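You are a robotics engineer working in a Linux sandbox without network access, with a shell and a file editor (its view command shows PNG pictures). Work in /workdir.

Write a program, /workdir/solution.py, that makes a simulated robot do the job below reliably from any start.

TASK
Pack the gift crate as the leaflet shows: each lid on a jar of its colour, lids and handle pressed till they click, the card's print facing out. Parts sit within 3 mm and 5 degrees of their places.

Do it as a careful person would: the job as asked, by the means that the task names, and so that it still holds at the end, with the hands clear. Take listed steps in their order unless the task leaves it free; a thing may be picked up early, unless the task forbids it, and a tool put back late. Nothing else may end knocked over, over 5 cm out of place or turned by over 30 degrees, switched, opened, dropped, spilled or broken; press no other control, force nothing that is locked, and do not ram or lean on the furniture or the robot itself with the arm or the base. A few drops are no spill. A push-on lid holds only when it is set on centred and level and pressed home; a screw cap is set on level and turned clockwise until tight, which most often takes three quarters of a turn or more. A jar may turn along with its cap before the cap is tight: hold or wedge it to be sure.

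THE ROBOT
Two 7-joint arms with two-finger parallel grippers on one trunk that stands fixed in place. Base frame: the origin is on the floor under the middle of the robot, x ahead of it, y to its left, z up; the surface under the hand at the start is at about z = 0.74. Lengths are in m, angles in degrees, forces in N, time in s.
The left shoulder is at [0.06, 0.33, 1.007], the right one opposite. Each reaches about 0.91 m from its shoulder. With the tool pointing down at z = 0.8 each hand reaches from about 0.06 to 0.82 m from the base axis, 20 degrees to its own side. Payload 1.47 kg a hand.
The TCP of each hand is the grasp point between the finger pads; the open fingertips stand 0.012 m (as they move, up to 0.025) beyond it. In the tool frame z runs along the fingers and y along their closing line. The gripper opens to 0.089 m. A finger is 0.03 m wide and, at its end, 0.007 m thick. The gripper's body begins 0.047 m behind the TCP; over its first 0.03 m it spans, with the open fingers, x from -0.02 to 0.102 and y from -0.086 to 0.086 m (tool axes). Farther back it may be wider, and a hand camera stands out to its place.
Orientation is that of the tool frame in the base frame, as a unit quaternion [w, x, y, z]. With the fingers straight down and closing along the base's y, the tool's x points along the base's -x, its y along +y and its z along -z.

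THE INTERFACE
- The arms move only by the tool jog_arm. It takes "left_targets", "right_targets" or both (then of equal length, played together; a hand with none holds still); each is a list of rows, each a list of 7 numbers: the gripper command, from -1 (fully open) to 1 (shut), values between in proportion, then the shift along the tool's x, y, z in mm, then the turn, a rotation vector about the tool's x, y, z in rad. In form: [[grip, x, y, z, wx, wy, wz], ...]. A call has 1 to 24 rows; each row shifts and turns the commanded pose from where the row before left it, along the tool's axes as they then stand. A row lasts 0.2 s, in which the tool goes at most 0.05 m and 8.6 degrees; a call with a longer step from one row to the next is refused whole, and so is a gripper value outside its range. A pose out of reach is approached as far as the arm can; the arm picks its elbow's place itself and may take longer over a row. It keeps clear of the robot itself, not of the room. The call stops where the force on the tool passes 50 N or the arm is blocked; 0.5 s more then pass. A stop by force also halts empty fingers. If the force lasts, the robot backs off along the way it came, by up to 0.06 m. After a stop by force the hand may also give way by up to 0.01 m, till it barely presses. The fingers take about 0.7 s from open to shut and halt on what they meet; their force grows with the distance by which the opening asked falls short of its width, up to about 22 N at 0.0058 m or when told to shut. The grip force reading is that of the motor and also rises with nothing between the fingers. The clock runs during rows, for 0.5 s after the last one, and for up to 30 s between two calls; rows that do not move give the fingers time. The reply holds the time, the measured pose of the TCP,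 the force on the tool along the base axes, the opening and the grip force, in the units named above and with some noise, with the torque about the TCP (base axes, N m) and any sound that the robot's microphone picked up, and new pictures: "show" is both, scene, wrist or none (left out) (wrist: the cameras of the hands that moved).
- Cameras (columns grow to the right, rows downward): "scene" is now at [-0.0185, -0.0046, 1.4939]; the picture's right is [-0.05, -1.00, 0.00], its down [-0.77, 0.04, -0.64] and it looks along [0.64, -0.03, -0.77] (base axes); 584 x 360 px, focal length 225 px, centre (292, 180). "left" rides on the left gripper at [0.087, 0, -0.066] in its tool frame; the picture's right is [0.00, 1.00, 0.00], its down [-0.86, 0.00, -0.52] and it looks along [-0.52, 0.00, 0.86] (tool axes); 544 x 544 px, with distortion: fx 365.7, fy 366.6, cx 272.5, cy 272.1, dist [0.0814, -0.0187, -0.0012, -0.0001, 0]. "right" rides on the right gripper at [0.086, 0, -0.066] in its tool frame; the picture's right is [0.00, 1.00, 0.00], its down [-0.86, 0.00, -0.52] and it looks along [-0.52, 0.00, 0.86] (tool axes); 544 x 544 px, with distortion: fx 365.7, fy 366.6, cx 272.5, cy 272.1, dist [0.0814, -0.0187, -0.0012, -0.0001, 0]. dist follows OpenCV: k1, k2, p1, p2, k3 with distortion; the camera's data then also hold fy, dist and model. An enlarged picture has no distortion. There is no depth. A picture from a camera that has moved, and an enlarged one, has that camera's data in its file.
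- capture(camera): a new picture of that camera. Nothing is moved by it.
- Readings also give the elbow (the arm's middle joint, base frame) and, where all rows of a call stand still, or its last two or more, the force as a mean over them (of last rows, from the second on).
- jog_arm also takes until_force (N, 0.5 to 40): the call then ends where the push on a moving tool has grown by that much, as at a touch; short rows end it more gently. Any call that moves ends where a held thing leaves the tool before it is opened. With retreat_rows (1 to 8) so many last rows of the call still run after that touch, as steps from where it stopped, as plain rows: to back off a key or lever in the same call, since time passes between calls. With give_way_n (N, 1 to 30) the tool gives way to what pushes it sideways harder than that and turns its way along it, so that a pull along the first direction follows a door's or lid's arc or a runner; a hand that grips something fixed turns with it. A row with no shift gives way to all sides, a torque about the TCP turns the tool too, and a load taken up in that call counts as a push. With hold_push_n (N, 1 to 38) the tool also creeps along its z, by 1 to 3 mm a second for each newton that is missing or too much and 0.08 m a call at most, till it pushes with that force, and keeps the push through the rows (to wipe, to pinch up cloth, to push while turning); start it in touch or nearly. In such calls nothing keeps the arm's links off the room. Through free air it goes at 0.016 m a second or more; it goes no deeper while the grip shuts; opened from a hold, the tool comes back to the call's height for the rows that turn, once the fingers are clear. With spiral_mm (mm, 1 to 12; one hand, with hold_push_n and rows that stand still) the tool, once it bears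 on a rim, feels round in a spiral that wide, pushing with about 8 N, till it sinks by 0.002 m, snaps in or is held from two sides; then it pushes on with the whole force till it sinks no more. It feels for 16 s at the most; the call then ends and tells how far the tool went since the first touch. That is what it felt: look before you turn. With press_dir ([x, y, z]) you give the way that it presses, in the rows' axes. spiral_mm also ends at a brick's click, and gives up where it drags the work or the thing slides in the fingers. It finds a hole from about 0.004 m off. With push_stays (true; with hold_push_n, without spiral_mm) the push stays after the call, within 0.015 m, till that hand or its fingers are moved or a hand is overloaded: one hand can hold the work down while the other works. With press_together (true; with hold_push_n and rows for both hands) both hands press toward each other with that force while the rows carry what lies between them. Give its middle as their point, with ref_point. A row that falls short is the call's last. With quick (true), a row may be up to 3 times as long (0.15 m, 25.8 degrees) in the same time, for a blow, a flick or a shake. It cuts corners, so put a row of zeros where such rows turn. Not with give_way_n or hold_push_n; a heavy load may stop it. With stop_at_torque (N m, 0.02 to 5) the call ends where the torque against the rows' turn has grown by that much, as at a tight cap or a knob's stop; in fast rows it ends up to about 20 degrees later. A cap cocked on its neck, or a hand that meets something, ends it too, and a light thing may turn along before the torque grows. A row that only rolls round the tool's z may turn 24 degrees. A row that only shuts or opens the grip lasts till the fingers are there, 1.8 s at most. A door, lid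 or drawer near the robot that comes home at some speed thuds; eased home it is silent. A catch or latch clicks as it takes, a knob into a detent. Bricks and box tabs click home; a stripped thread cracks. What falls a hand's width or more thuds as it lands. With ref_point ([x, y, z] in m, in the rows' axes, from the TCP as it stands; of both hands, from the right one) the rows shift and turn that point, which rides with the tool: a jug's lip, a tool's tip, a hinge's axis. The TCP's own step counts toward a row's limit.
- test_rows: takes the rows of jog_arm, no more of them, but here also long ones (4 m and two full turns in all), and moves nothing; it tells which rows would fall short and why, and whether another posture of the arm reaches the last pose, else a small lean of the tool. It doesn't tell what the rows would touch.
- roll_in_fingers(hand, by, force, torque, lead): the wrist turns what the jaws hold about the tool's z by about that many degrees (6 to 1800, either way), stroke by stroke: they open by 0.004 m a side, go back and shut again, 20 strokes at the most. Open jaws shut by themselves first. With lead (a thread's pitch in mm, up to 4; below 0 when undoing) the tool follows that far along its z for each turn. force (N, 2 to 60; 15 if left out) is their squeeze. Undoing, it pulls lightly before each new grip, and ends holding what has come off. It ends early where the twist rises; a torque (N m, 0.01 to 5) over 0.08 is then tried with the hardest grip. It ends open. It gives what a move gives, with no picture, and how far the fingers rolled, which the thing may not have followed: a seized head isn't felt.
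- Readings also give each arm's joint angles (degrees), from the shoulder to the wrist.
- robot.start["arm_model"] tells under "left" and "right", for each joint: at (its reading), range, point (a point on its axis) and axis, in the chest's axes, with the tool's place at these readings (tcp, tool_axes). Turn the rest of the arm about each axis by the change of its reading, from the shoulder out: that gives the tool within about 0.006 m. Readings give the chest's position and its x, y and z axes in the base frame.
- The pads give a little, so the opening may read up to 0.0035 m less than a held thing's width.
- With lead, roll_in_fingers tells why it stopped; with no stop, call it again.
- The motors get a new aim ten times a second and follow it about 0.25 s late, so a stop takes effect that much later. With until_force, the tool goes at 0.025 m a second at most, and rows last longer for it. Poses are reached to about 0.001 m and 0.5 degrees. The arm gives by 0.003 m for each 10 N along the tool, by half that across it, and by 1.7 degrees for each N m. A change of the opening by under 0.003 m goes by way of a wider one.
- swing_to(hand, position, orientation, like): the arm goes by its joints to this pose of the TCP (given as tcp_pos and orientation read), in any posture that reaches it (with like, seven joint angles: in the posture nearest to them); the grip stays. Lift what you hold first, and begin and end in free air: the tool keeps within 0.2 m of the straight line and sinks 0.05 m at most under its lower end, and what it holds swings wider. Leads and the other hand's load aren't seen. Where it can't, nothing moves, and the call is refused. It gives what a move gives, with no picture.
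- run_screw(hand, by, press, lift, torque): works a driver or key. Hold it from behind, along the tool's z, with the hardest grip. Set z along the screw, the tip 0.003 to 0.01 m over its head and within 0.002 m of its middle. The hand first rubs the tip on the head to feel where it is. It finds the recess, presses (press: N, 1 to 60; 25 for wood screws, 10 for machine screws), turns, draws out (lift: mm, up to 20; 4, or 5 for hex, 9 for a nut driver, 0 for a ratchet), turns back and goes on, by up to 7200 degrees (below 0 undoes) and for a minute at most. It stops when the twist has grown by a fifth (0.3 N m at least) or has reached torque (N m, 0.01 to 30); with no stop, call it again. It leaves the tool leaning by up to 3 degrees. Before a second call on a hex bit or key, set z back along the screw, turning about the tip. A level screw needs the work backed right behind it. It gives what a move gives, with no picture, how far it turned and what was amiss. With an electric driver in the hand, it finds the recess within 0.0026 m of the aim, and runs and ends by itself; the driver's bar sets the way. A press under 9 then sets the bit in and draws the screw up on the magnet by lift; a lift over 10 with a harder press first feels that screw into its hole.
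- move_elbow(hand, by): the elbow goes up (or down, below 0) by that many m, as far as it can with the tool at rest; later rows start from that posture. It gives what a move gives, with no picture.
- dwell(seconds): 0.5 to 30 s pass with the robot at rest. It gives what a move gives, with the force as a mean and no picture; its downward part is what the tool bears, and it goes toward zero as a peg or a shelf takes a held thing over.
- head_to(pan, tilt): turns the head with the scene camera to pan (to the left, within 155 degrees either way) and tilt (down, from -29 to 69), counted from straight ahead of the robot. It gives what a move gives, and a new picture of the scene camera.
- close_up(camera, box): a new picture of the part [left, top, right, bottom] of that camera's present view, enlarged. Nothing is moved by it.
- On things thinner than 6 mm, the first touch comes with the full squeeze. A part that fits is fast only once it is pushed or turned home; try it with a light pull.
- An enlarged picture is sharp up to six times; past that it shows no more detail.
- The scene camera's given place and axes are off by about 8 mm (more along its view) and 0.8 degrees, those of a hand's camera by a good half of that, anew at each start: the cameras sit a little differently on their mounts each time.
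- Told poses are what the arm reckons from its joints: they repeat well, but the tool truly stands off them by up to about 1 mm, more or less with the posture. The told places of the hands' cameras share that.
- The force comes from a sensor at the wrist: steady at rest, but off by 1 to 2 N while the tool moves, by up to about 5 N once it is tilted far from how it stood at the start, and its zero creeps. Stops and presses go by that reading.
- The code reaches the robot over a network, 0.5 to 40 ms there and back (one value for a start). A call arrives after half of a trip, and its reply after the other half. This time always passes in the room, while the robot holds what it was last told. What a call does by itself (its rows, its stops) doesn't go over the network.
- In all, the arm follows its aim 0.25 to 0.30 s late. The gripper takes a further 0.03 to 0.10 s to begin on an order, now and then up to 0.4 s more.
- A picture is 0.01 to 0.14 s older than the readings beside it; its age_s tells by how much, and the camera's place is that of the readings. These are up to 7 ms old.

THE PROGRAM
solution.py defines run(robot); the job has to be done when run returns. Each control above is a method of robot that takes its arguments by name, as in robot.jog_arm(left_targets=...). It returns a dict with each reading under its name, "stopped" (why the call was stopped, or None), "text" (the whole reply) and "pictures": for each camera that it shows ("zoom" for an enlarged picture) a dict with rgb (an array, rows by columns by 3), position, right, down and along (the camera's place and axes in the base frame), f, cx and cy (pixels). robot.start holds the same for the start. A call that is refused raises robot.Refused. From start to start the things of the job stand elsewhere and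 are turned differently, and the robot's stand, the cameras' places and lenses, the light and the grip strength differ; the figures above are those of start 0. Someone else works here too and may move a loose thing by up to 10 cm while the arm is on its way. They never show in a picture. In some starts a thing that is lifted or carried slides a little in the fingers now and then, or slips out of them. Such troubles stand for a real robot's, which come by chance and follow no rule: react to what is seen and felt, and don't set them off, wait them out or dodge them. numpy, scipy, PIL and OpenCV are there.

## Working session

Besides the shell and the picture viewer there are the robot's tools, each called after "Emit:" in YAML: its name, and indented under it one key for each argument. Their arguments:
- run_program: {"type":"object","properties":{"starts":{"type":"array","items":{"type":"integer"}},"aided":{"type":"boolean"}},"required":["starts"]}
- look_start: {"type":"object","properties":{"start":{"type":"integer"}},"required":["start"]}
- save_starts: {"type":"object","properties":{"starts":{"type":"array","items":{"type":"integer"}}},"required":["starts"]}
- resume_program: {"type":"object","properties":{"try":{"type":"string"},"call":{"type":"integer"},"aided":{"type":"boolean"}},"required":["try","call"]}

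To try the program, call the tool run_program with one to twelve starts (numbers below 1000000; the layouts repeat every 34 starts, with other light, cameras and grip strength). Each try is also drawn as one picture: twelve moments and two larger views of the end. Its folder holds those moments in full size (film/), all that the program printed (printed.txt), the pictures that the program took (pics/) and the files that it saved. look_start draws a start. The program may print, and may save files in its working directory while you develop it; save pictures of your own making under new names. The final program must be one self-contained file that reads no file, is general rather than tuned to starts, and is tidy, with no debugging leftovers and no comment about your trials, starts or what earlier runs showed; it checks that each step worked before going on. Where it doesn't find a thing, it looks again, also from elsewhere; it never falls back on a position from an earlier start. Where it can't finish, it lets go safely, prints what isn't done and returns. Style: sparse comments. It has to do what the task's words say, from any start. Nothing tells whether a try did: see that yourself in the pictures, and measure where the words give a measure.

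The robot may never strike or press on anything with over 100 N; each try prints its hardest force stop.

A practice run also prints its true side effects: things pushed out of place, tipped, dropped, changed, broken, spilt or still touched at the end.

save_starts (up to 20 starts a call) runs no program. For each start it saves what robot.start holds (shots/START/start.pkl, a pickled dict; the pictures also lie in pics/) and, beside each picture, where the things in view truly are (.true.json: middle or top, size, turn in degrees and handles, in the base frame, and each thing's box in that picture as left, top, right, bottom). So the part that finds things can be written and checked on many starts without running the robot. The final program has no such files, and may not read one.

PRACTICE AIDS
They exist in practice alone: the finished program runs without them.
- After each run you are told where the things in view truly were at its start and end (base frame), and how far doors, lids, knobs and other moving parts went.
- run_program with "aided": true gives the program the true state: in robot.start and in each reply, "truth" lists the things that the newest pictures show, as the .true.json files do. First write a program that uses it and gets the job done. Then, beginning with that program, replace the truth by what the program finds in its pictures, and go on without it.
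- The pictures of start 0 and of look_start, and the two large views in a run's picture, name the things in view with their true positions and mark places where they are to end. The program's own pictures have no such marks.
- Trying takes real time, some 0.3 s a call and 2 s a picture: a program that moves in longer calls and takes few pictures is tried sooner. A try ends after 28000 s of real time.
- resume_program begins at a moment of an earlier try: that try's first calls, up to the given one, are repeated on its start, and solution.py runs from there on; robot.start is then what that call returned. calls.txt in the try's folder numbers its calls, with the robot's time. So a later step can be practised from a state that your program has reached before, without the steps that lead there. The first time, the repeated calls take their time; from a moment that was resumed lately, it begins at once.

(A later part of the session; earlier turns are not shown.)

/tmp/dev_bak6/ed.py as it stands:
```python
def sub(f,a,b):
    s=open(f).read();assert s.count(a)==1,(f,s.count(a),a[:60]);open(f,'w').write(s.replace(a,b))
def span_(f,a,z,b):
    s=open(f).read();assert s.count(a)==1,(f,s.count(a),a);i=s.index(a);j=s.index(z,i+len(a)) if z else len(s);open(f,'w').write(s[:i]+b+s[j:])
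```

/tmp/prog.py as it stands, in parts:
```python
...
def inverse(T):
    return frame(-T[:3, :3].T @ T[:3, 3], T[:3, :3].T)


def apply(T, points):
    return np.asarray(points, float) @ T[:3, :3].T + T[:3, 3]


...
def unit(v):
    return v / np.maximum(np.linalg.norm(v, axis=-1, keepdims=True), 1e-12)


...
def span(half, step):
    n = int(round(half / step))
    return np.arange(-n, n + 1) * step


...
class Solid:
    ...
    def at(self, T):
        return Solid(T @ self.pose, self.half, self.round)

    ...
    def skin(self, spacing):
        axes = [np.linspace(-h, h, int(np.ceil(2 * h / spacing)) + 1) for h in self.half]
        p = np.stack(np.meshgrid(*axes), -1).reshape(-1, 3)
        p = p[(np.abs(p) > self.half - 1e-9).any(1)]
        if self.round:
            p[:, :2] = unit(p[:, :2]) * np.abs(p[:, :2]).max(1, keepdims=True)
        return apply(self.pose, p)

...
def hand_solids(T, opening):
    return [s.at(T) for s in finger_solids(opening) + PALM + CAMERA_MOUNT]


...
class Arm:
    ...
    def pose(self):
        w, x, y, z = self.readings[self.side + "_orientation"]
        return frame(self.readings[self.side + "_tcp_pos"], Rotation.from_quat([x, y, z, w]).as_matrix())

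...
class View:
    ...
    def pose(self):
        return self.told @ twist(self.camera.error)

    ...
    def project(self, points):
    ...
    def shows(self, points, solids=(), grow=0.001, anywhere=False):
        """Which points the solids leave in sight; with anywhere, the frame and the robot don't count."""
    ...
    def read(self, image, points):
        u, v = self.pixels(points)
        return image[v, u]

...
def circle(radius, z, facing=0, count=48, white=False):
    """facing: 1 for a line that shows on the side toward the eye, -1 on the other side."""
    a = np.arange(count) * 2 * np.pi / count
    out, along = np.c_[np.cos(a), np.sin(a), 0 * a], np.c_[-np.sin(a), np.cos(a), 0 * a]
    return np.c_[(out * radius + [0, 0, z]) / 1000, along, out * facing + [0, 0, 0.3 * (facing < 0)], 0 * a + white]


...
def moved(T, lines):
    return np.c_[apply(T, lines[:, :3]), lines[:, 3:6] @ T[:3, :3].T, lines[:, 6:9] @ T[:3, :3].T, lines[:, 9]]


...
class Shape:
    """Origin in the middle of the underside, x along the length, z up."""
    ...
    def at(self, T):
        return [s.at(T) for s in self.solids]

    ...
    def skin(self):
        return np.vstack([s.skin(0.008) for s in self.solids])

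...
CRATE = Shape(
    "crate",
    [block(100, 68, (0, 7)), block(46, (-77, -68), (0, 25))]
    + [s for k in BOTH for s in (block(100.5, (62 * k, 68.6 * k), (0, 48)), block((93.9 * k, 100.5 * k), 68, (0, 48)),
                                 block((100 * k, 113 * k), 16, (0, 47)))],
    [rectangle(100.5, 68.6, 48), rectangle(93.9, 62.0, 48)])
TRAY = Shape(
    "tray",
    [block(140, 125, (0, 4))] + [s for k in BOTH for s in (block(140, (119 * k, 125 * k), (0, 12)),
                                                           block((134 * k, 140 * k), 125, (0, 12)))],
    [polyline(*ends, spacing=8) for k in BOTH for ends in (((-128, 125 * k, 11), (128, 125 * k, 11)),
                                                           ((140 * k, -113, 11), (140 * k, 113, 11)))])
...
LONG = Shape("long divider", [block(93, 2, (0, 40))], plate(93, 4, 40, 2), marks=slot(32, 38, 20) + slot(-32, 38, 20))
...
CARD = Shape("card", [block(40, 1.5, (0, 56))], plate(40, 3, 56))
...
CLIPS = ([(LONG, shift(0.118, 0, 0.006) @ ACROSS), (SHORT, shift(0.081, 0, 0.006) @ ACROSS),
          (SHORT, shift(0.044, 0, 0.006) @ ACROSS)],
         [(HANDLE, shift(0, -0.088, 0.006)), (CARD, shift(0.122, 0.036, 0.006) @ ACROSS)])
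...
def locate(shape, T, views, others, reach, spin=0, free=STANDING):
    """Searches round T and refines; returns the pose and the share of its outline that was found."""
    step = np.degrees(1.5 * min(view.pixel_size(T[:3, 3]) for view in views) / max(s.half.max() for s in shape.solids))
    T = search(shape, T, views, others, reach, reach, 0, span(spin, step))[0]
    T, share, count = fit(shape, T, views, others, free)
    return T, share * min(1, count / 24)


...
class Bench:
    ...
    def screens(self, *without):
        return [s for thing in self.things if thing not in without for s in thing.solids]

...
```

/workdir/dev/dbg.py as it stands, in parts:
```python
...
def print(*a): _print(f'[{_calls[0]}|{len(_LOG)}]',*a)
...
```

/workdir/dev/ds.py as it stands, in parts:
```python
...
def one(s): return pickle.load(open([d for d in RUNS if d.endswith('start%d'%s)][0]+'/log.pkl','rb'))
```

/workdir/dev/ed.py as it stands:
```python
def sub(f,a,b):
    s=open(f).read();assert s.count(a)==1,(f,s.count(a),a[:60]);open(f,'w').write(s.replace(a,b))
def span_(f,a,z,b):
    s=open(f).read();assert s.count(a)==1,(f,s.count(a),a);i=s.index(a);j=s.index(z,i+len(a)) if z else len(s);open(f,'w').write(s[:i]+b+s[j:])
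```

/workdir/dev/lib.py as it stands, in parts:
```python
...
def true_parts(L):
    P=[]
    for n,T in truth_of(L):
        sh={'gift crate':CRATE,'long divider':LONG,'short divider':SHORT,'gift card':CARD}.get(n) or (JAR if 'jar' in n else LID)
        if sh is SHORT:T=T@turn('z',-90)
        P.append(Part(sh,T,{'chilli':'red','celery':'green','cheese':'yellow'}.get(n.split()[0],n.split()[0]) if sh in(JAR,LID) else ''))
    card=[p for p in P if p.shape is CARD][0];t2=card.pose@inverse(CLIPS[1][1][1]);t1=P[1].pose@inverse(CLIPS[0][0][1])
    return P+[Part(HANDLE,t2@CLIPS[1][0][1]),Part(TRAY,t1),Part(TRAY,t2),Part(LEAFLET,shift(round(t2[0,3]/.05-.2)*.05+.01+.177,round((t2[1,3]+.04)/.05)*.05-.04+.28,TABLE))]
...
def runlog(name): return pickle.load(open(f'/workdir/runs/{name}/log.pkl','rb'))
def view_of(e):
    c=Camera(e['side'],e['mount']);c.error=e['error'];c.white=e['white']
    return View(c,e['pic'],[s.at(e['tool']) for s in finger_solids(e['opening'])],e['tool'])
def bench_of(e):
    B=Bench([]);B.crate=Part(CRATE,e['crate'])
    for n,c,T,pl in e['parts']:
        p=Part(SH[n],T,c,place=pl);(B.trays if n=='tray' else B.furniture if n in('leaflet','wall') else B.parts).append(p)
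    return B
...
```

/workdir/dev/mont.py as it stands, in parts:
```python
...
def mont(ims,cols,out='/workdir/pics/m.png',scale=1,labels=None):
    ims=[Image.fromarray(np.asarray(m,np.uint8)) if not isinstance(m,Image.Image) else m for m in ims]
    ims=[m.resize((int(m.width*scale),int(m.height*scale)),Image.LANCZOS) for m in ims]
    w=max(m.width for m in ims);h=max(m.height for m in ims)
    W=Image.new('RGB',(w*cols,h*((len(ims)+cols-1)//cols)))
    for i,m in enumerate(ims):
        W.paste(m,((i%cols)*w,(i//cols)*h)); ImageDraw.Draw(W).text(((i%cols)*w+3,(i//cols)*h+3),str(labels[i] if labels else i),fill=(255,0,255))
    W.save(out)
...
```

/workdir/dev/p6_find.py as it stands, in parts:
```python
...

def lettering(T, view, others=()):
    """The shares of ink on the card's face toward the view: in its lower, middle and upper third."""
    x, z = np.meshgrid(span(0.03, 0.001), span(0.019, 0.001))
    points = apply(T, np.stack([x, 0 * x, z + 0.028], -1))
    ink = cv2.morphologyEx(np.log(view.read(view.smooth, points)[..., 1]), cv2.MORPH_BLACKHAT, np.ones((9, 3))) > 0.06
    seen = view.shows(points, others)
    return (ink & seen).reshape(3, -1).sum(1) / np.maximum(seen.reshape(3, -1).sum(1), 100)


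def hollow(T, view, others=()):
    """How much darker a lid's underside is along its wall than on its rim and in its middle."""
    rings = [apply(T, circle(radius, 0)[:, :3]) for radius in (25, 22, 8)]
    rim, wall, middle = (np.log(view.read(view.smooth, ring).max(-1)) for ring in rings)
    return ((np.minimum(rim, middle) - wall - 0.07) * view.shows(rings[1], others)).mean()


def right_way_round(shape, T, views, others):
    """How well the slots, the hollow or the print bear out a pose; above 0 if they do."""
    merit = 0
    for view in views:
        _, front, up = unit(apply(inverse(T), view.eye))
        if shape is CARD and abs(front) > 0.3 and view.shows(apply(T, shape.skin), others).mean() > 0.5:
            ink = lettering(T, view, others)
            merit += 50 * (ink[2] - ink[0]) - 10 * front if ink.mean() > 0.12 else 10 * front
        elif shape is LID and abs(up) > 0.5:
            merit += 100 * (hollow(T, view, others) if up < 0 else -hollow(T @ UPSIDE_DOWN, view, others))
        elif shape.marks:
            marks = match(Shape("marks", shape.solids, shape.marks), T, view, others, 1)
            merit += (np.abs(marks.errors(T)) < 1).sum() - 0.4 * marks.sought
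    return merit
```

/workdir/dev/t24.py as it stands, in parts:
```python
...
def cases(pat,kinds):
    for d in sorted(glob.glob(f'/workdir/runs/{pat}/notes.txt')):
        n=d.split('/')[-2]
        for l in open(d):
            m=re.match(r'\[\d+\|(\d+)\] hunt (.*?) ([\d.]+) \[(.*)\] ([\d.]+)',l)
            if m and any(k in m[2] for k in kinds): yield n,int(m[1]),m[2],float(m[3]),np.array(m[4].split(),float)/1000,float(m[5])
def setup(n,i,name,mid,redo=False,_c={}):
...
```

View /workdir/pics/m.png

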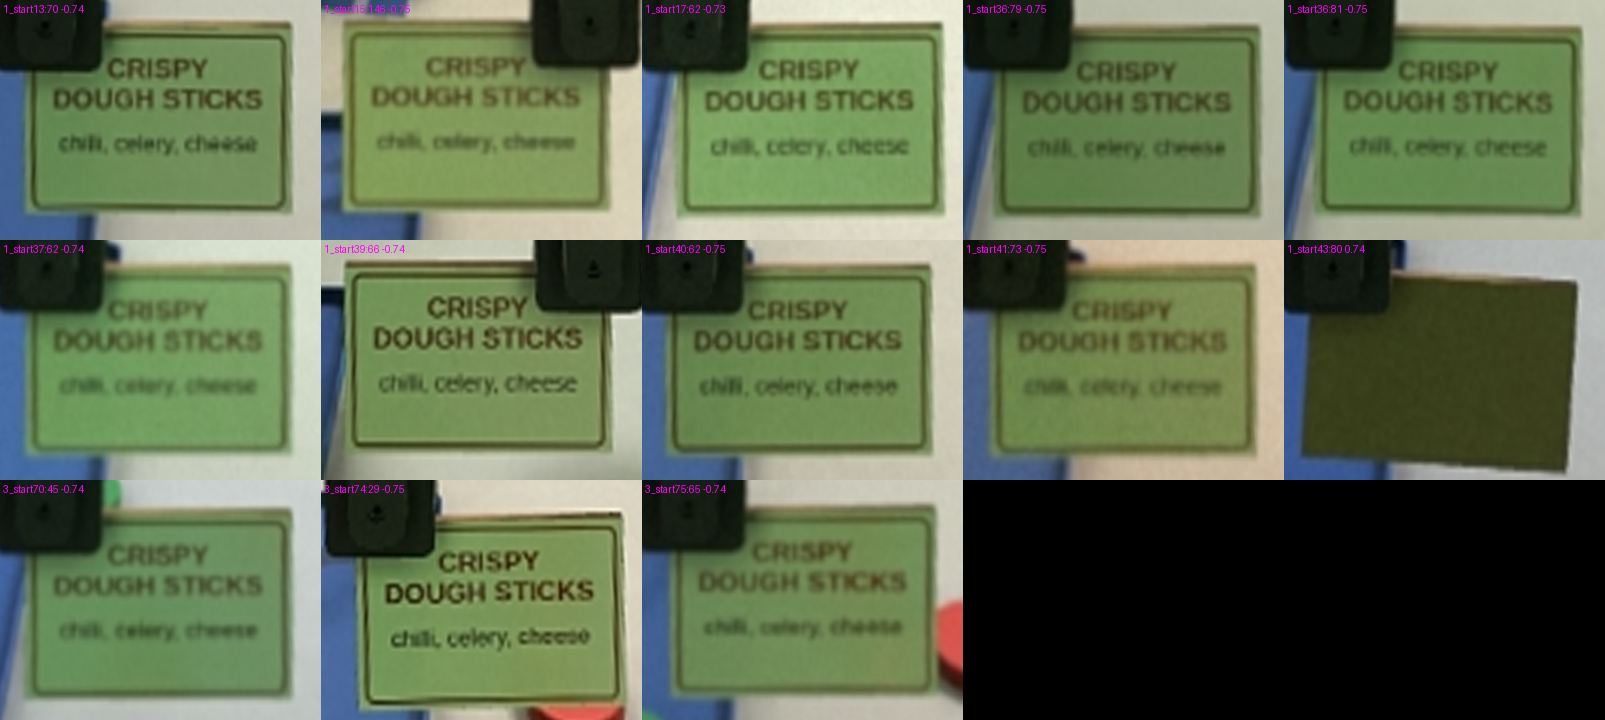

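```bash
cd /workdir/dev; cat > _e.py <<'E'
from ed import *
span_('p6_find.py','def lettering(','def hollow(','''def lettering(T, view, others=()):
    """How busy the card's face toward the view is along three lines: near its foot, above its middle and near its top."""
    x, z = np.meshgrid(span(0.016, 0.0005), np.add.outer((0.0125, 0.034, 0.043), span(0.003, 0.001)))
    points = apply(T, np.stack([x, 0 * x, z], -1))
    grey = np.log(view.read(view.smooth, points)[..., 1])
    seen = view.shows(points, others).reshape(3, -1)
    strokes = np.abs(grey - cv2.blur(grey, (13, 3))).reshape(3, -1)
    return (strokes * seen).sum(1) / np.maximum(seen.sum(1), 100)


''')
E
python _e.py; cat > t27.py <<'E'
from t24 import *
for n in sorted(glob.glob('/workdir/runs/02[1-4]_*')):
    n=n.split('/')[-1];L=runlog(n)
    for i,e in enumerate(L):
        if e['other'] and e['other'][0]=='card':
            v=view_of(e);_,tool,g,op=e['other'];v.body+=hand_solids(tool,op);T=tool@inverse(g)
            print(n,i,unit(apply(inverse(T),v.eye)).round(2),(lettering(T,v)*1000).round(1),[round(right_way_round(CARD,T@f,[v],())) for f in CARD.flips])
for n,i,name,sh0,mid,tilt in cases('02[1-4]_*',['card']):
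    pk,part,share,e=setup(n,i,name,mid);L=runlog(n)
    t=[t for t in e['truth'] if 'card' in t['name']]
    print(n,i,round(share,2),(part.middle*1000).round(),t and (t[0]['centre'],t[0]['tilt'],t[0]['yaw']),[(round(unit(apply(inverse(part.pose),view_of(x).eye))[1],1),(lettering(part.pose,view_of(x))*1000).round().tolist()) for x in L[i-3:i]])
E
python t27.py
```

```text
021_start13 70 [-0.02 -0.74  0.68] [ 3.1 41.  37.6] [-7, 8, -8, 7]
021_start15 146 [ 0.   -0.75  0.67] [ 1.9 27.  26.3] [-7, 8, -8, 7]
021_start17 62 [-0.01 -0.73  0.68] [ 4.7 36.2 28.5] [-7, 8, -8, 7]
021_start36 79 [ 0.01 -0.75  0.66] [ 5.4 35.6 31.2] [-8, 8, -8, 8]
021_start36 81 [ 0.01 -0.75  0.66] [ 4.  31.6 29.9] [-8, 8, -8, 8]
021_start37 62 [ 0.01 -0.74  0.67] [ 4.3 28.4 24.6] [-7, 8, -8, 7]
021_start39 66 [ 0.   -0.74  0.67] [ 2.5 47.5 45.4] [-7, 8, -8, 7]
021_start40 62 [-0.   -0.75  0.67] [ 3.4 36.5 34. ] [-7, 8, -8, 7]
021_start41 73 [ 0.01 -0.75  0.66] [ 5.4 29.9 26.4] [-7, 8, -8, 7]
021_start43 80 [-0.01  0.74  0.67] [3.4 3.4 4. ] [7, -8, 8, -7]
023_start70 45 [-0.01 -0.74  0.67] [ 5.8 33.  27.9] [-7, 8, -8, 7]
023_start74 29 [-0.   -0.75  0.66] [12.9 38.3 35.4] [-7, 8, -8, 7]
023_start75 65 [-0.02 -0.74  0.67] [ 4.1 27.1 26. ] [-7, 8, -8, 7]
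021_start43 77 0.96 [ 732. -313.  775.] ([0.732, -0.314, 0.774], 0, -90.0) [(np.float64(-0.1), [10.0, 13.0, 9.0]), (np.float64(0.3), [17.0, 6.0, 2.0]), (np.float64(-0.2), [8.0, 10.0, 7.0])]
022_start74 118 0.93 [ 692. -251.  747.] ([0.691, -0.25, 0.745], 90, -174.0) [(np.float64(0.8), [3.0, 2.0, 2.0]), (np.float64(0.9), [3.0, 3.0, 2.0]), (np.float64(1.0), [3.0, 3.0, 2.0])]
023_start70 42 0.88 [ 786. -361.  776.] ([0.788, -0.362, 0.771], 18, -90.0) [(np.float64(0.0), [6.0, 6.0, 6.0]), (np.float64(0.5), [9.0, 6.0, 7.0]), (np.float64(0.1), [27.0, 20.0, 7.0])]
023_start71 28 0.64 [ 711. -270.  747.] ([0.71, -0.272, 0.756], 69, -91.0) [(np.float64(-0.8), [2.0, 36.0, 34.0]), (np.float64(-0.8), [9.0, 42.0, 22.0]), (np.float64(-0.9), [2.0, 34.0, 34.0])]
023_start71 31 0.59 [ 722. -271.  765.] ([0.71, -0.272, 0.755], 69, -91.0) [(np.float64(-0.4), [31.0, 51.0, 42.0]), (np.float64(-0.7), [25.0, 47.0, 62.0]), (np.float64(0.1), [4.0, 8.0, 8.0])]
023_start71 34 0.75 [ 710. -271.  753.] ([0.71, -0.272, 0.755], 69, -91.0) [(np.float64(-0.8), [2.0, 43.0, 48.0]), (np.float64(-0.7), [7.0, 52.0, 49.0]), (np.float64(-0.9), [3.0, 34.0, 27.0])]
023_start71 37 0.56 [ 732. -256.  750.] ([0.712, -0.273, 0.756], 68, -92.0) [(np.float64(-0.8), [15.0, 19.0, 86.0]), (np.float64(-1.0), [83.0, 52.0, 56.0]), (np.float64(-0.8), [11.0, 47.0, 85.0])]
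023_start71 40 0.66 [ 722. -274.  770.] ([0.712, -0.273, 0.756], 68, -92.0) [(np.float64(-0.5), [3.0, 33.0, 11.0]), (np.float64(-0.2), [7.0, 63.0, 55.0]), (np.float64(-0.6), [6.0, 37.0, 19.0])]
023_start71 43 0.57 [ 730. -274.  749.] ([0.712, -0.273, 0.756], 68, -92.0) [(np.float64(-0.7), [11.0, 34.0, 42.0]), (np.float64(-1.0), [43.0, 84.0, 32.0]), (np.float64(-0.7), [3.0, 12.0, 5.0])]
023_start71 46 0.71 [ 712. -275.  750.] ([0.712, -0.273, 0.756], 68, -92.0) [(np.float64(-0.9), [2.0, 39.0, 33.0]), (np.float64(-0.7), [9.0, 47.0, 34.0]), (np.float64(-0.8), [2.0, 28.0, 35.0])]
023_start71 49 0.72 [ 714. -272.  751.] ([0.712, -0.273, 0.756], 68, -92.0) [(np.float64(-0.9), [4.0, 50.0, 44.0]), (np.float64(-0.8), [10.0, 43.0, 27.0]), (np.float64(-0.9), [2.0, 42.0, 33.0])]
023_start71 52 0.9 [ 716. -275.  757.] ([0.715, -0.274, 0.756], 67, -93.0) [(np.float64(-0.9), [3.0, 52.0, 58.0]), (np.float64(-0.7), [8.0, 68.0, 80.0]), (np.float64(-0.9), [3.0, 27.0, 21.0])]
023_start71 55 0.88 [ 715. -275.  757.] ([0.714, -0.274, 0.756], 67, -92.0) [(np.float64(-0.9), [5.0, 53.0, 50.0]), (np.float64(-0.7), [7.0, 65.0, 75.0]), (np.float64(-0.9), [3.0, 29.0, 27.0])]
023_start71 58 0.66 [ 713. -275.  756.] ([0.714, -0.274, 0.756], 67, -92.0) [(np.float64(-0.9), [2.0, 36.0, 39.0]), (np.float64(-0.7), [2.0, 49.0, 52.0]), (np.float64(-0.9), [2.0, 31.0, 39.0])]
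023_start74 27 0.95 [ 715. -299.  773.] ([0.715, -0.299, 0.772], 0, -91.0) [(np.float64(-0.2), [10.0, 13.0, 9.0]), (np.float64(0.3), [11.0, 6.0, 3.0]), (np.float64(-0.2), [9.0, 13.0, 9.0])]
023_start75 62 0.94 [ 733. -296.  775.] ([0.732, -0.296, 0.774], 0, -90.0) [(np.float64(-0.1), [10.0, 13.0, 8.0]), (np.float64(0.3), [18.0, 7.0, 2.0]), (np.float64(-0.2), [12.0, 12.0, 9.0])]
024_start6 28 0.92 [ 338. -109.  743.] ([0.34, -0.111, 0.741], 90, -1.0) [(np.float64(0.9), [5.0, 5.0, 6.0]), (np.float64(0.9), [5.0, 5.0, 5.0]), (np.float64(0.9), [5.0, 5.0, 5.0])]
024_start6 31 0.0 [-185. -109.  844.] ([0.34, -0.111, 0.741], 90, -1.0) [(np.float64(0.6), [0.0, 0.0, 0.0]), (np.float64(0.2), [0.0, 0.0, 0.0]), (np.float64(0.6), [0.0, 0.0, 0.0])]
024_start6 34 0.0 [-395. -111.  764.] ([0.34, -0.111, 0.741], 90, -1.0) [(np.float64(0.3), [0.0, 0.0, 0.0]), (np.float64(0.3), [0.0, 0.0, 0.0]), (np.float64(0.3), [0.0, 0.0, 0.0])]
```

```bash
cd /workdir/dev; cat > _e.py <<'E'
from ed import *
sub('p6_find.py','''        if shape is CARD and abs(front) > 0.3 and''','''        if shape is CARD and abs(front) > 0.45 and''')
sub('p6_find.py','''50 * (ink[2] - ink[0]) - 10 * front if ink.mean() > 0.12 else 10 * front''','''400 * (ink[2] - ink[0]) - 10 * front if ink.mean() > 0.011 else 10 * front''')
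E
python _e.py; python t27.py | head -13 | cut -c1-100; grep -h SLIP /workdir/runs/*/printed.txt | cut -c1-220; cat > t29.py <<'E'
from lib import *
ims=[]
for s in range(20):
    try: L=one(s)
    except Exception as ex: print(s,'none');continue
    P=true_parts(L);im=np.full((330,480,3),255,np.uint8)
    for p in P[::-1]:
        for so in p.solids:
            q=so.skin(.01);uv=np.c_[(0.65-q[:,1])*350,(1.05-q[:,0])*350].astype(np.int32)
            cv2.polylines(im,[cv2.convexHull(uv)],True,{'red':(255,0,0),'green':(0,160,0),'yellow':(200,180,0)}.get(p.colour,(0,0,255) if p.shape is TRAY else (0,0,0)))
    cv2.circle(im,(int(.32*350),int(.99*350)),int(.72*350),(200,200,200));cv2.circle(im,(int(.98*350),int(.99*350)),int(.72*350),(200,200,200))
    ims.append(im);print(s,[p.pose[:2,3].round(3).tolist() for p in P if p.shape in(LONG,CARD,CRATE)])
mont(ims,5,scale=.8)
E
python t29.py
```

```text
021_start13 70 [-0.02 -0.74  0.68] [ 3.1 41.  37.6] [21, -21, -5, 6]
021_start15 146 [ 0.   -0.75  0.67] [ 1.9 27.  26.3] [17, -18, -1, 2]
021_start17 62 [-0.01 -0.73  0.68] [ 4.7 36.2 28.5] [17, -20, -4, 2]
021_start36 79 [ 0.01 -0.75  0.66] [ 5.4 35.6 31.2] [18, -19, -2, 3]
021_start36 81 [ 0.01 -0.75  0.66] [ 4.  31.6 29.9] [18, -20, -3, 3]
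021_start37 62 [ 0.01 -0.74  0.67] [ 4.3 28.4 24.6] [16, -16, 0, 1]
021_start39 66 [ 0.   -0.74  0.67] [ 2.5 47.5 45.4] [25, -23, -6, 10]
021_start40 62 [-0.   -0.75  0.67] [ 3.4 36.5 34. ] [20, -20, -4, 5]
021_start41 73 [ 0.01 -0.75  0.66] [ 5.4 29.9 26.4] [16, -15, 1, 1]
021_start43 80 [-0.01  0.74  0.67] [3.4 3.4 4. ] [7, -8, 8, -7]
023_start70 45 [-0.01 -0.74  0.67] [ 5.8 33.  27.9] [16, -16, 1, 1]
023_start74 29 [-0.   -0.75  0.66] [12.9 38.3 35.4] [17, -15, 2, 2]
023_start75 65 [-0.02 -0.74  0.67] [ 4.1 27.1 26. ] [16, -18, -1, 1]
[64|11]   SLIP 110.8 taken at (108.5, [0.7676, 0.317, 0.795]) now [0.7671, 0.3168, 0.8455] in ['<lambda>', 'advance', 'fetch', 'rise']
[248|35]   SLIP 385.4 taken at (381.6, [0.7308, 0.2209, 0.7949]) now [0.731, 0.2205, 0.9093] in ['run', '_work', 'fetch', 'travel']
[267|36]   SLIP 410.9 taken at (408.7, [0.7318, -0.3041, 0.8184]) now [0.7328, -0.3043, 0.8433] in ['run', '_work', 'fetch', 'travel']
[803|83]   SLIP 1398.3 taken at (665.9, [0.6103, 0.0265, 0.8154]) now [0.4333, -0.2959, 0.9824] in ['advance', 'seat', 'line_up', 'travel']
[871|91]   SLIP 1532.9 taken at (1502.3, [0.3893, -0.3583, 0.7643]) now [0.4691, -0.0238, 1.0278] in ['_w', 'hand_over', '_take2', 'take']
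[382|39]   SLIP 635.5 taken at (631.6, [0.8607, 0.3279, 0.8118]) now [0.8612, 0.3275, 0.9318] in ['<lambda>', 'advance', 'fetch', 'rise']
[144|15]   SLIP 243.9 taken at (240.8, [0.6543, 0.2551, 0.7945]) now [0.6546, 0.255, 0.908] in ['<lambda>', 'advance', 'fetch', 'rise']
[63|11]   SLIP 107.2 taken at (103.8, [0.7883, 0.17, 0.7938]) now [0.7858, 0.1713, 0.9079] in ['advance', '_fetch2', 'fetch', 'rise']
0 [[0.594, -0.06], [0.728, 0.22], [0.748, -0.31]]
1 [[0.65, -0.176], [0.788, 0.134], [0.782, -0.404]]
2 [[0.632, -0.095], [0.791, 0.177], [0.782, -0.354]]
3 [[0.589, -0.047], [0.731, 0.233], [0.732, -0.304]]
4 [[0.576, 0.054], [0.74, 0.322], [0.732, -0.204]]
5 [[0.524, -0.049], [0.778, 0.27], [0.782, -0.254]]
6 [[0.594, -0.06], [0.728, 0.22], [0.732, -0.304]]
7 [[0.626, -0.06], [0.728, 0.22], [0.732, -0.304]]
8 [[0.594, -0.01], [0.728, 0.27], [0.732, -0.254]]
9 [[0.462, -0.049], [0.728, 0.23], [0.732, -0.304]]
10 none
11 none
12 none
13 none
14 [[0.7, -0.151], [0.778, 0.17], [0.787, -0.354]]
15 none
16 none
17 none
18 none
19 none
```

View /workdir/pics/m.png

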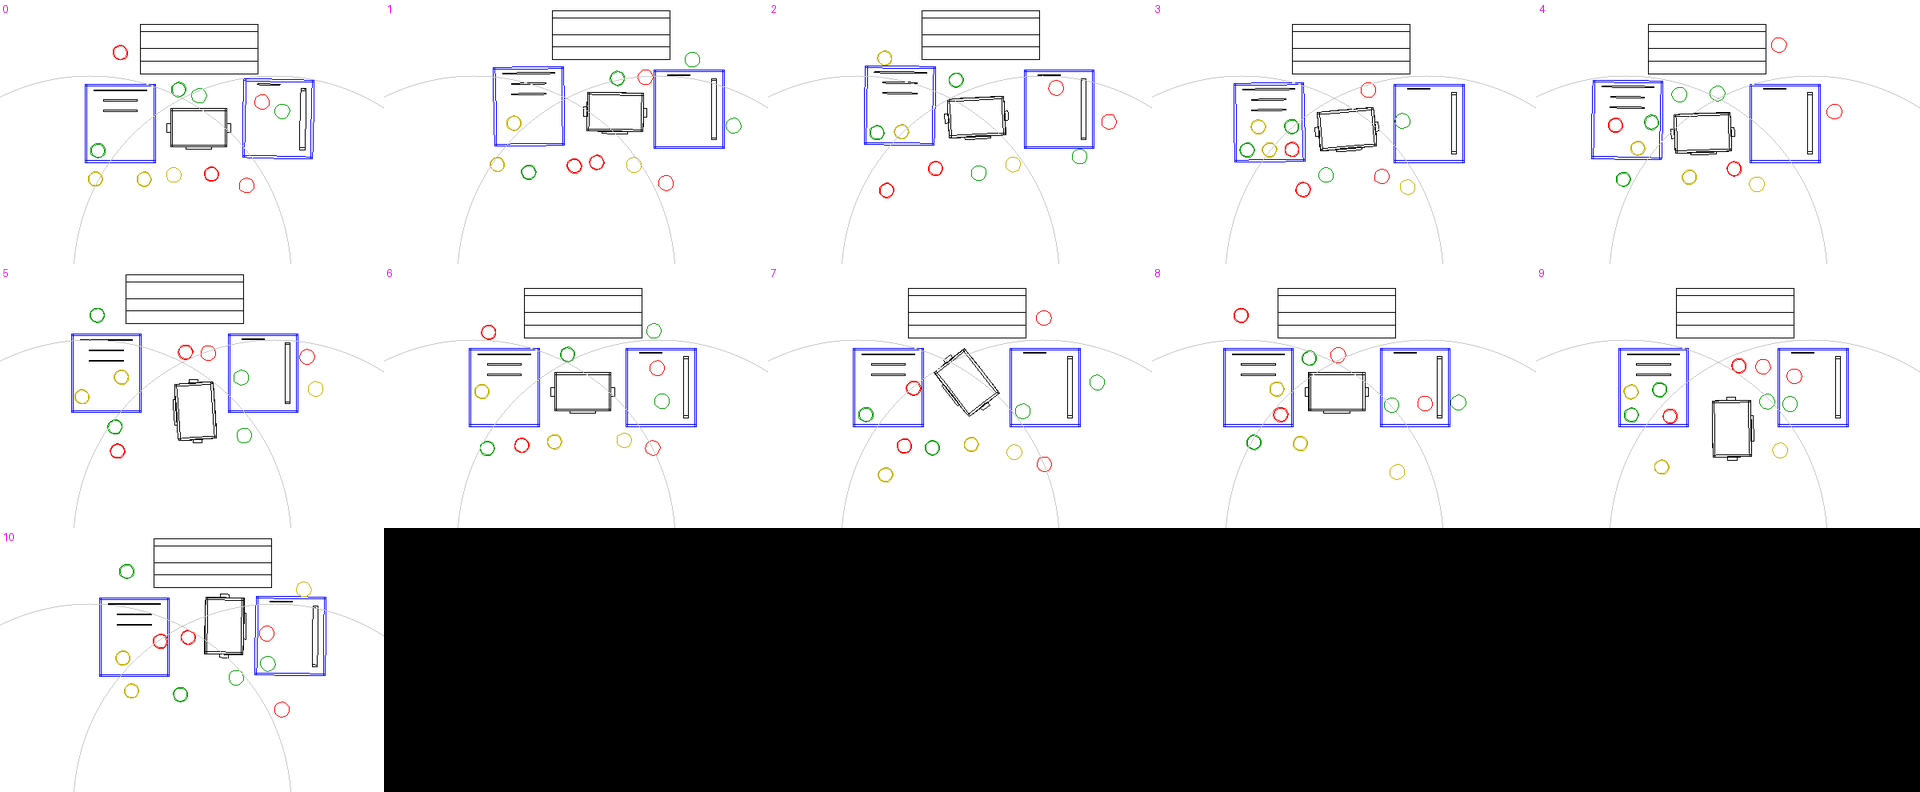

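```bash
cd /workdir/dev; cat > t30.py <<'E'
from t24 import *
for n in sorted(glob.glob('/workdir/runs/02[1-3]_*')):
    n=n.split('/')[-1];L=runlog(n);out=[]
    for k,i in enumerate((8,9)):
        e=L[i];v=view_of(e);B=bench_of(e);tray=B.trays[k];clips=CLIPS[k];B.parts=[p for p in B.parts if p.shape not in dict(clips)]
        solids, lines = [s for shape, T in clips for s in shape.at(T)], [moved(T, np.vstack(shape.lines)) for shape, T in clips]
        t=[t for t in e['truth'] if t['name'] in('long divider','gift card')[k:k+1]]
        if not t: continue
        for sh in (Shape('a',solids,lines),Shape('b',solids+TRAY.solids,lines+TRAY.lines),TRAY):
            T,s=locate(sh,tray.pose,[v],B.screens()+(solids if sh is TRAY else []),.03,2);P=T@clips[k][1]
            out.append(f"{((P[:2,3]-t[0]['centre'][:2])*1000).round(1)}{s:.2f}")
    print(n,*out)
E
python t30.py
```

```text
021_start13 [-0.3  0.5]0.94 [-0.3  0.5]0.84 [-3.2  2.2]0.55 [-0.3 -0.4]0.97 [-0.3 -0.4]0.92 [-0.7 -1.1]0.83
021_start15 [0.3 0.6]0.95 [0.4 0.6]0.88 [-2.8  2.5]0.51 [-0.4  0.3]0.97 [-0.4  0.3]0.92 [-0.8 -0. ]0.75
021_start17 [ 0.1 -0.4]0.85 [ 0.1 -0.2]0.81 [-2.4  1.4]0.67 [0.  1.4]0.91 [0.1 1.4]0.87 [0.9 2.1]0.78
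021_start36 [-0.6 -0.2]0.83 [-0.6 -0. ]0.78 [-3.3  1. ]0.83 [-0.2  0.7]0.84 [-0.2  0.6]0.82 [ 0.3 -0. ]0.69
021_start37 [-0.2 -0. ]0.94 [-0.1 -0. ]0.82 [-3.3  1.9]0.62 [-0.7  0.5]0.92 [-0.7  0.4]0.84 [-1.2  0.7]0.72
021_start39 [-0.7  0.5]0.95 [-0.7  0.6]0.89 [-3.4  2. ]0.71 [0.4 0.3]0.99 [0.4 0.2]0.94 [ 0.1 -0.2]0.86
021_start40 [-1.  -0.3]0.95 [-1.  -0.3]0.86 [-4.   1.5]0.57 [-0.8  0.6]0.95 [-0.9  0.6]0.91 [-1.6  0.1]0.86
021_start41 [-0.5 -0.1]0.94 [-0.5 -0. ]0.85 [-3.6  1.8]0.52 [0.2 0.8]0.96 [0.1 0.8]0.93 [1.7 0.3]0.70
021_start42 [0.2 0.7]0.97 [0.2 0.8]0.88 [-2.4  2.4]0.62 [-0.4  1.1]0.93 [-0.4  1.1]0.88 [-0.9  1. ]0.79
021_start43 [-0.8  0.1]0.95 [-0.8  0.2]0.83 [-3.6  1.6]0.63 [-0.3 -0.1]0.94 [-0.3 -0.2]0.90 [-0.4 -0.6]0.76
022_start70 [-1.3  0.5]0.83 [-1.3  0.7]0.77 [-4.2  2. ]0.72 [-0.4  1.1]0.86 [-0.3  1. ]0.84 [0.3 4.9]0.78
022_start71 [-0.3 -0.3]0.94 [-0.3 -0.3]0.82 [-3.4  1.3]0.62 [ 1.2 -1.2]0.91 [ 1.2 -1.2]0.93 [ 1.1 -1.1]0.94
022_start74 [-1.1  0.7]0.96 [-1.1  0.7]0.85 [-3.8  2.1]0.76 [-0.4 -0. ]0.94 [-0.5 -0. ]0.90 [-1.3 -0.1]0.87
022_start75 [-0.7  1.2]0.94 [-0.7  1.1]0.81 [-3.8  3.5]0.59 [0.3 0.5]0.96 [0.2 0.5]0.93 [-0.2  0.2]0.91
022_start76 [-0.4 -1. ]0.96 [-0.4 -0.9]0.88 [-3.3  0.5]0.61 [-0.5  0.1]0.93 [-0.4  0. ]0.90 [-2.2  4.5]0.59
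022_start81 [0.3 0.2]0.94 [0.4 0.3]0.84 [-2.7  1.8]0.61 [-0.9  1. ]0.95 [-1.   0.9]0.89 [-3.3  4.6]0.67
023_start70 [-1.2  0.2]0.82 [-1.3  0.4]0.78 [-1.3  1.6]0.81 [0.1 1.1]0.81 [0.2 1.1]0.80 [0.9 4.9]0.73
023_start71 [-0.  -0.3]0.94 [-0.  -0.2]0.81 [-3.   1.4]0.63 [ 1.2 -0.9]0.93 [ 1.2 -0.9]0.94 [ 1.1 -0.9]0.94
023_start74 [-1.3  0.9]0.96 [-1.3  1. ]0.85 [-4.   2.3]0.82 [0.1 0.2]0.95 [0.1 0.1]0.91 [-0.2 -0.4]0.83
023_start75 [-0.7  1. ]0.91 [-0.7  1.1]0.83 [-3.8  3.4]0.64 [0.4 0.4]0.96 [0.4 0.4]0.92 [-0.   0.3]0.88
```

```bash
cd /workdir/dev; cat > t31.py <<'E'
from t24 import *
import collections
R=collections.defaultdict(list)
for n in sorted(glob.glob('/workdir/runs/02[1-3]_*')):
    n=n.split('/')[-1];L=runlog(n)
    for k,i in enumerate((8,9)):
        e=L[i];v=view_of(e);B=bench_of(L[10]);tray=B.trays[k]
        # profile across each rim at z=12
        for name,c,d,al in (('far',(.137,0),(1,0),(0,1)),('near',(-.137,0),(-1,0),(0,1)),('left',(0,.122),(0,1),(1,0)),('right',(0,-.122),(0,-1),(1,0))):
            s=np.arange(-.02,.0201,.0005);a=np.arange(-.1,.1,.004)
            P=np.array([*c,.012])+s[:,None,None]*np.array([*d,0])+a[None,:,None]*np.array([*al,0]);P=apply(tray.pose,P)
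            ok=v.shows(P.reshape(-1,3),B.screens()).reshape(P.shape[:2]).all(0)
            if ok.sum()<8: continue
            uv=v.project(P).astype(np.float32);im=cv2.remap(v.rgb,uv[...,0],uv[...,1],cv2.INTER_CUBIC)[:,ok]
            R[k,name].append(np.median(im,1))
ims=[];lab=[]
for key,rows in sorted(R.items()):
    im=cv2.resize(np.array(rows).clip(0,255).astype(np.uint8),(810,200),interpolation=cv2.INTER_NEAREST)
    for x in (-3,3): cv2.line(im,(405+x*20,0),(405+x*20,200),(255,0,0))
    ims.append(im);lab.append(str(key)+' outward to the right, 20px/mm')
mont(ims,2,labels=lab)
E
python t31.py
```

```text
(no output)
```

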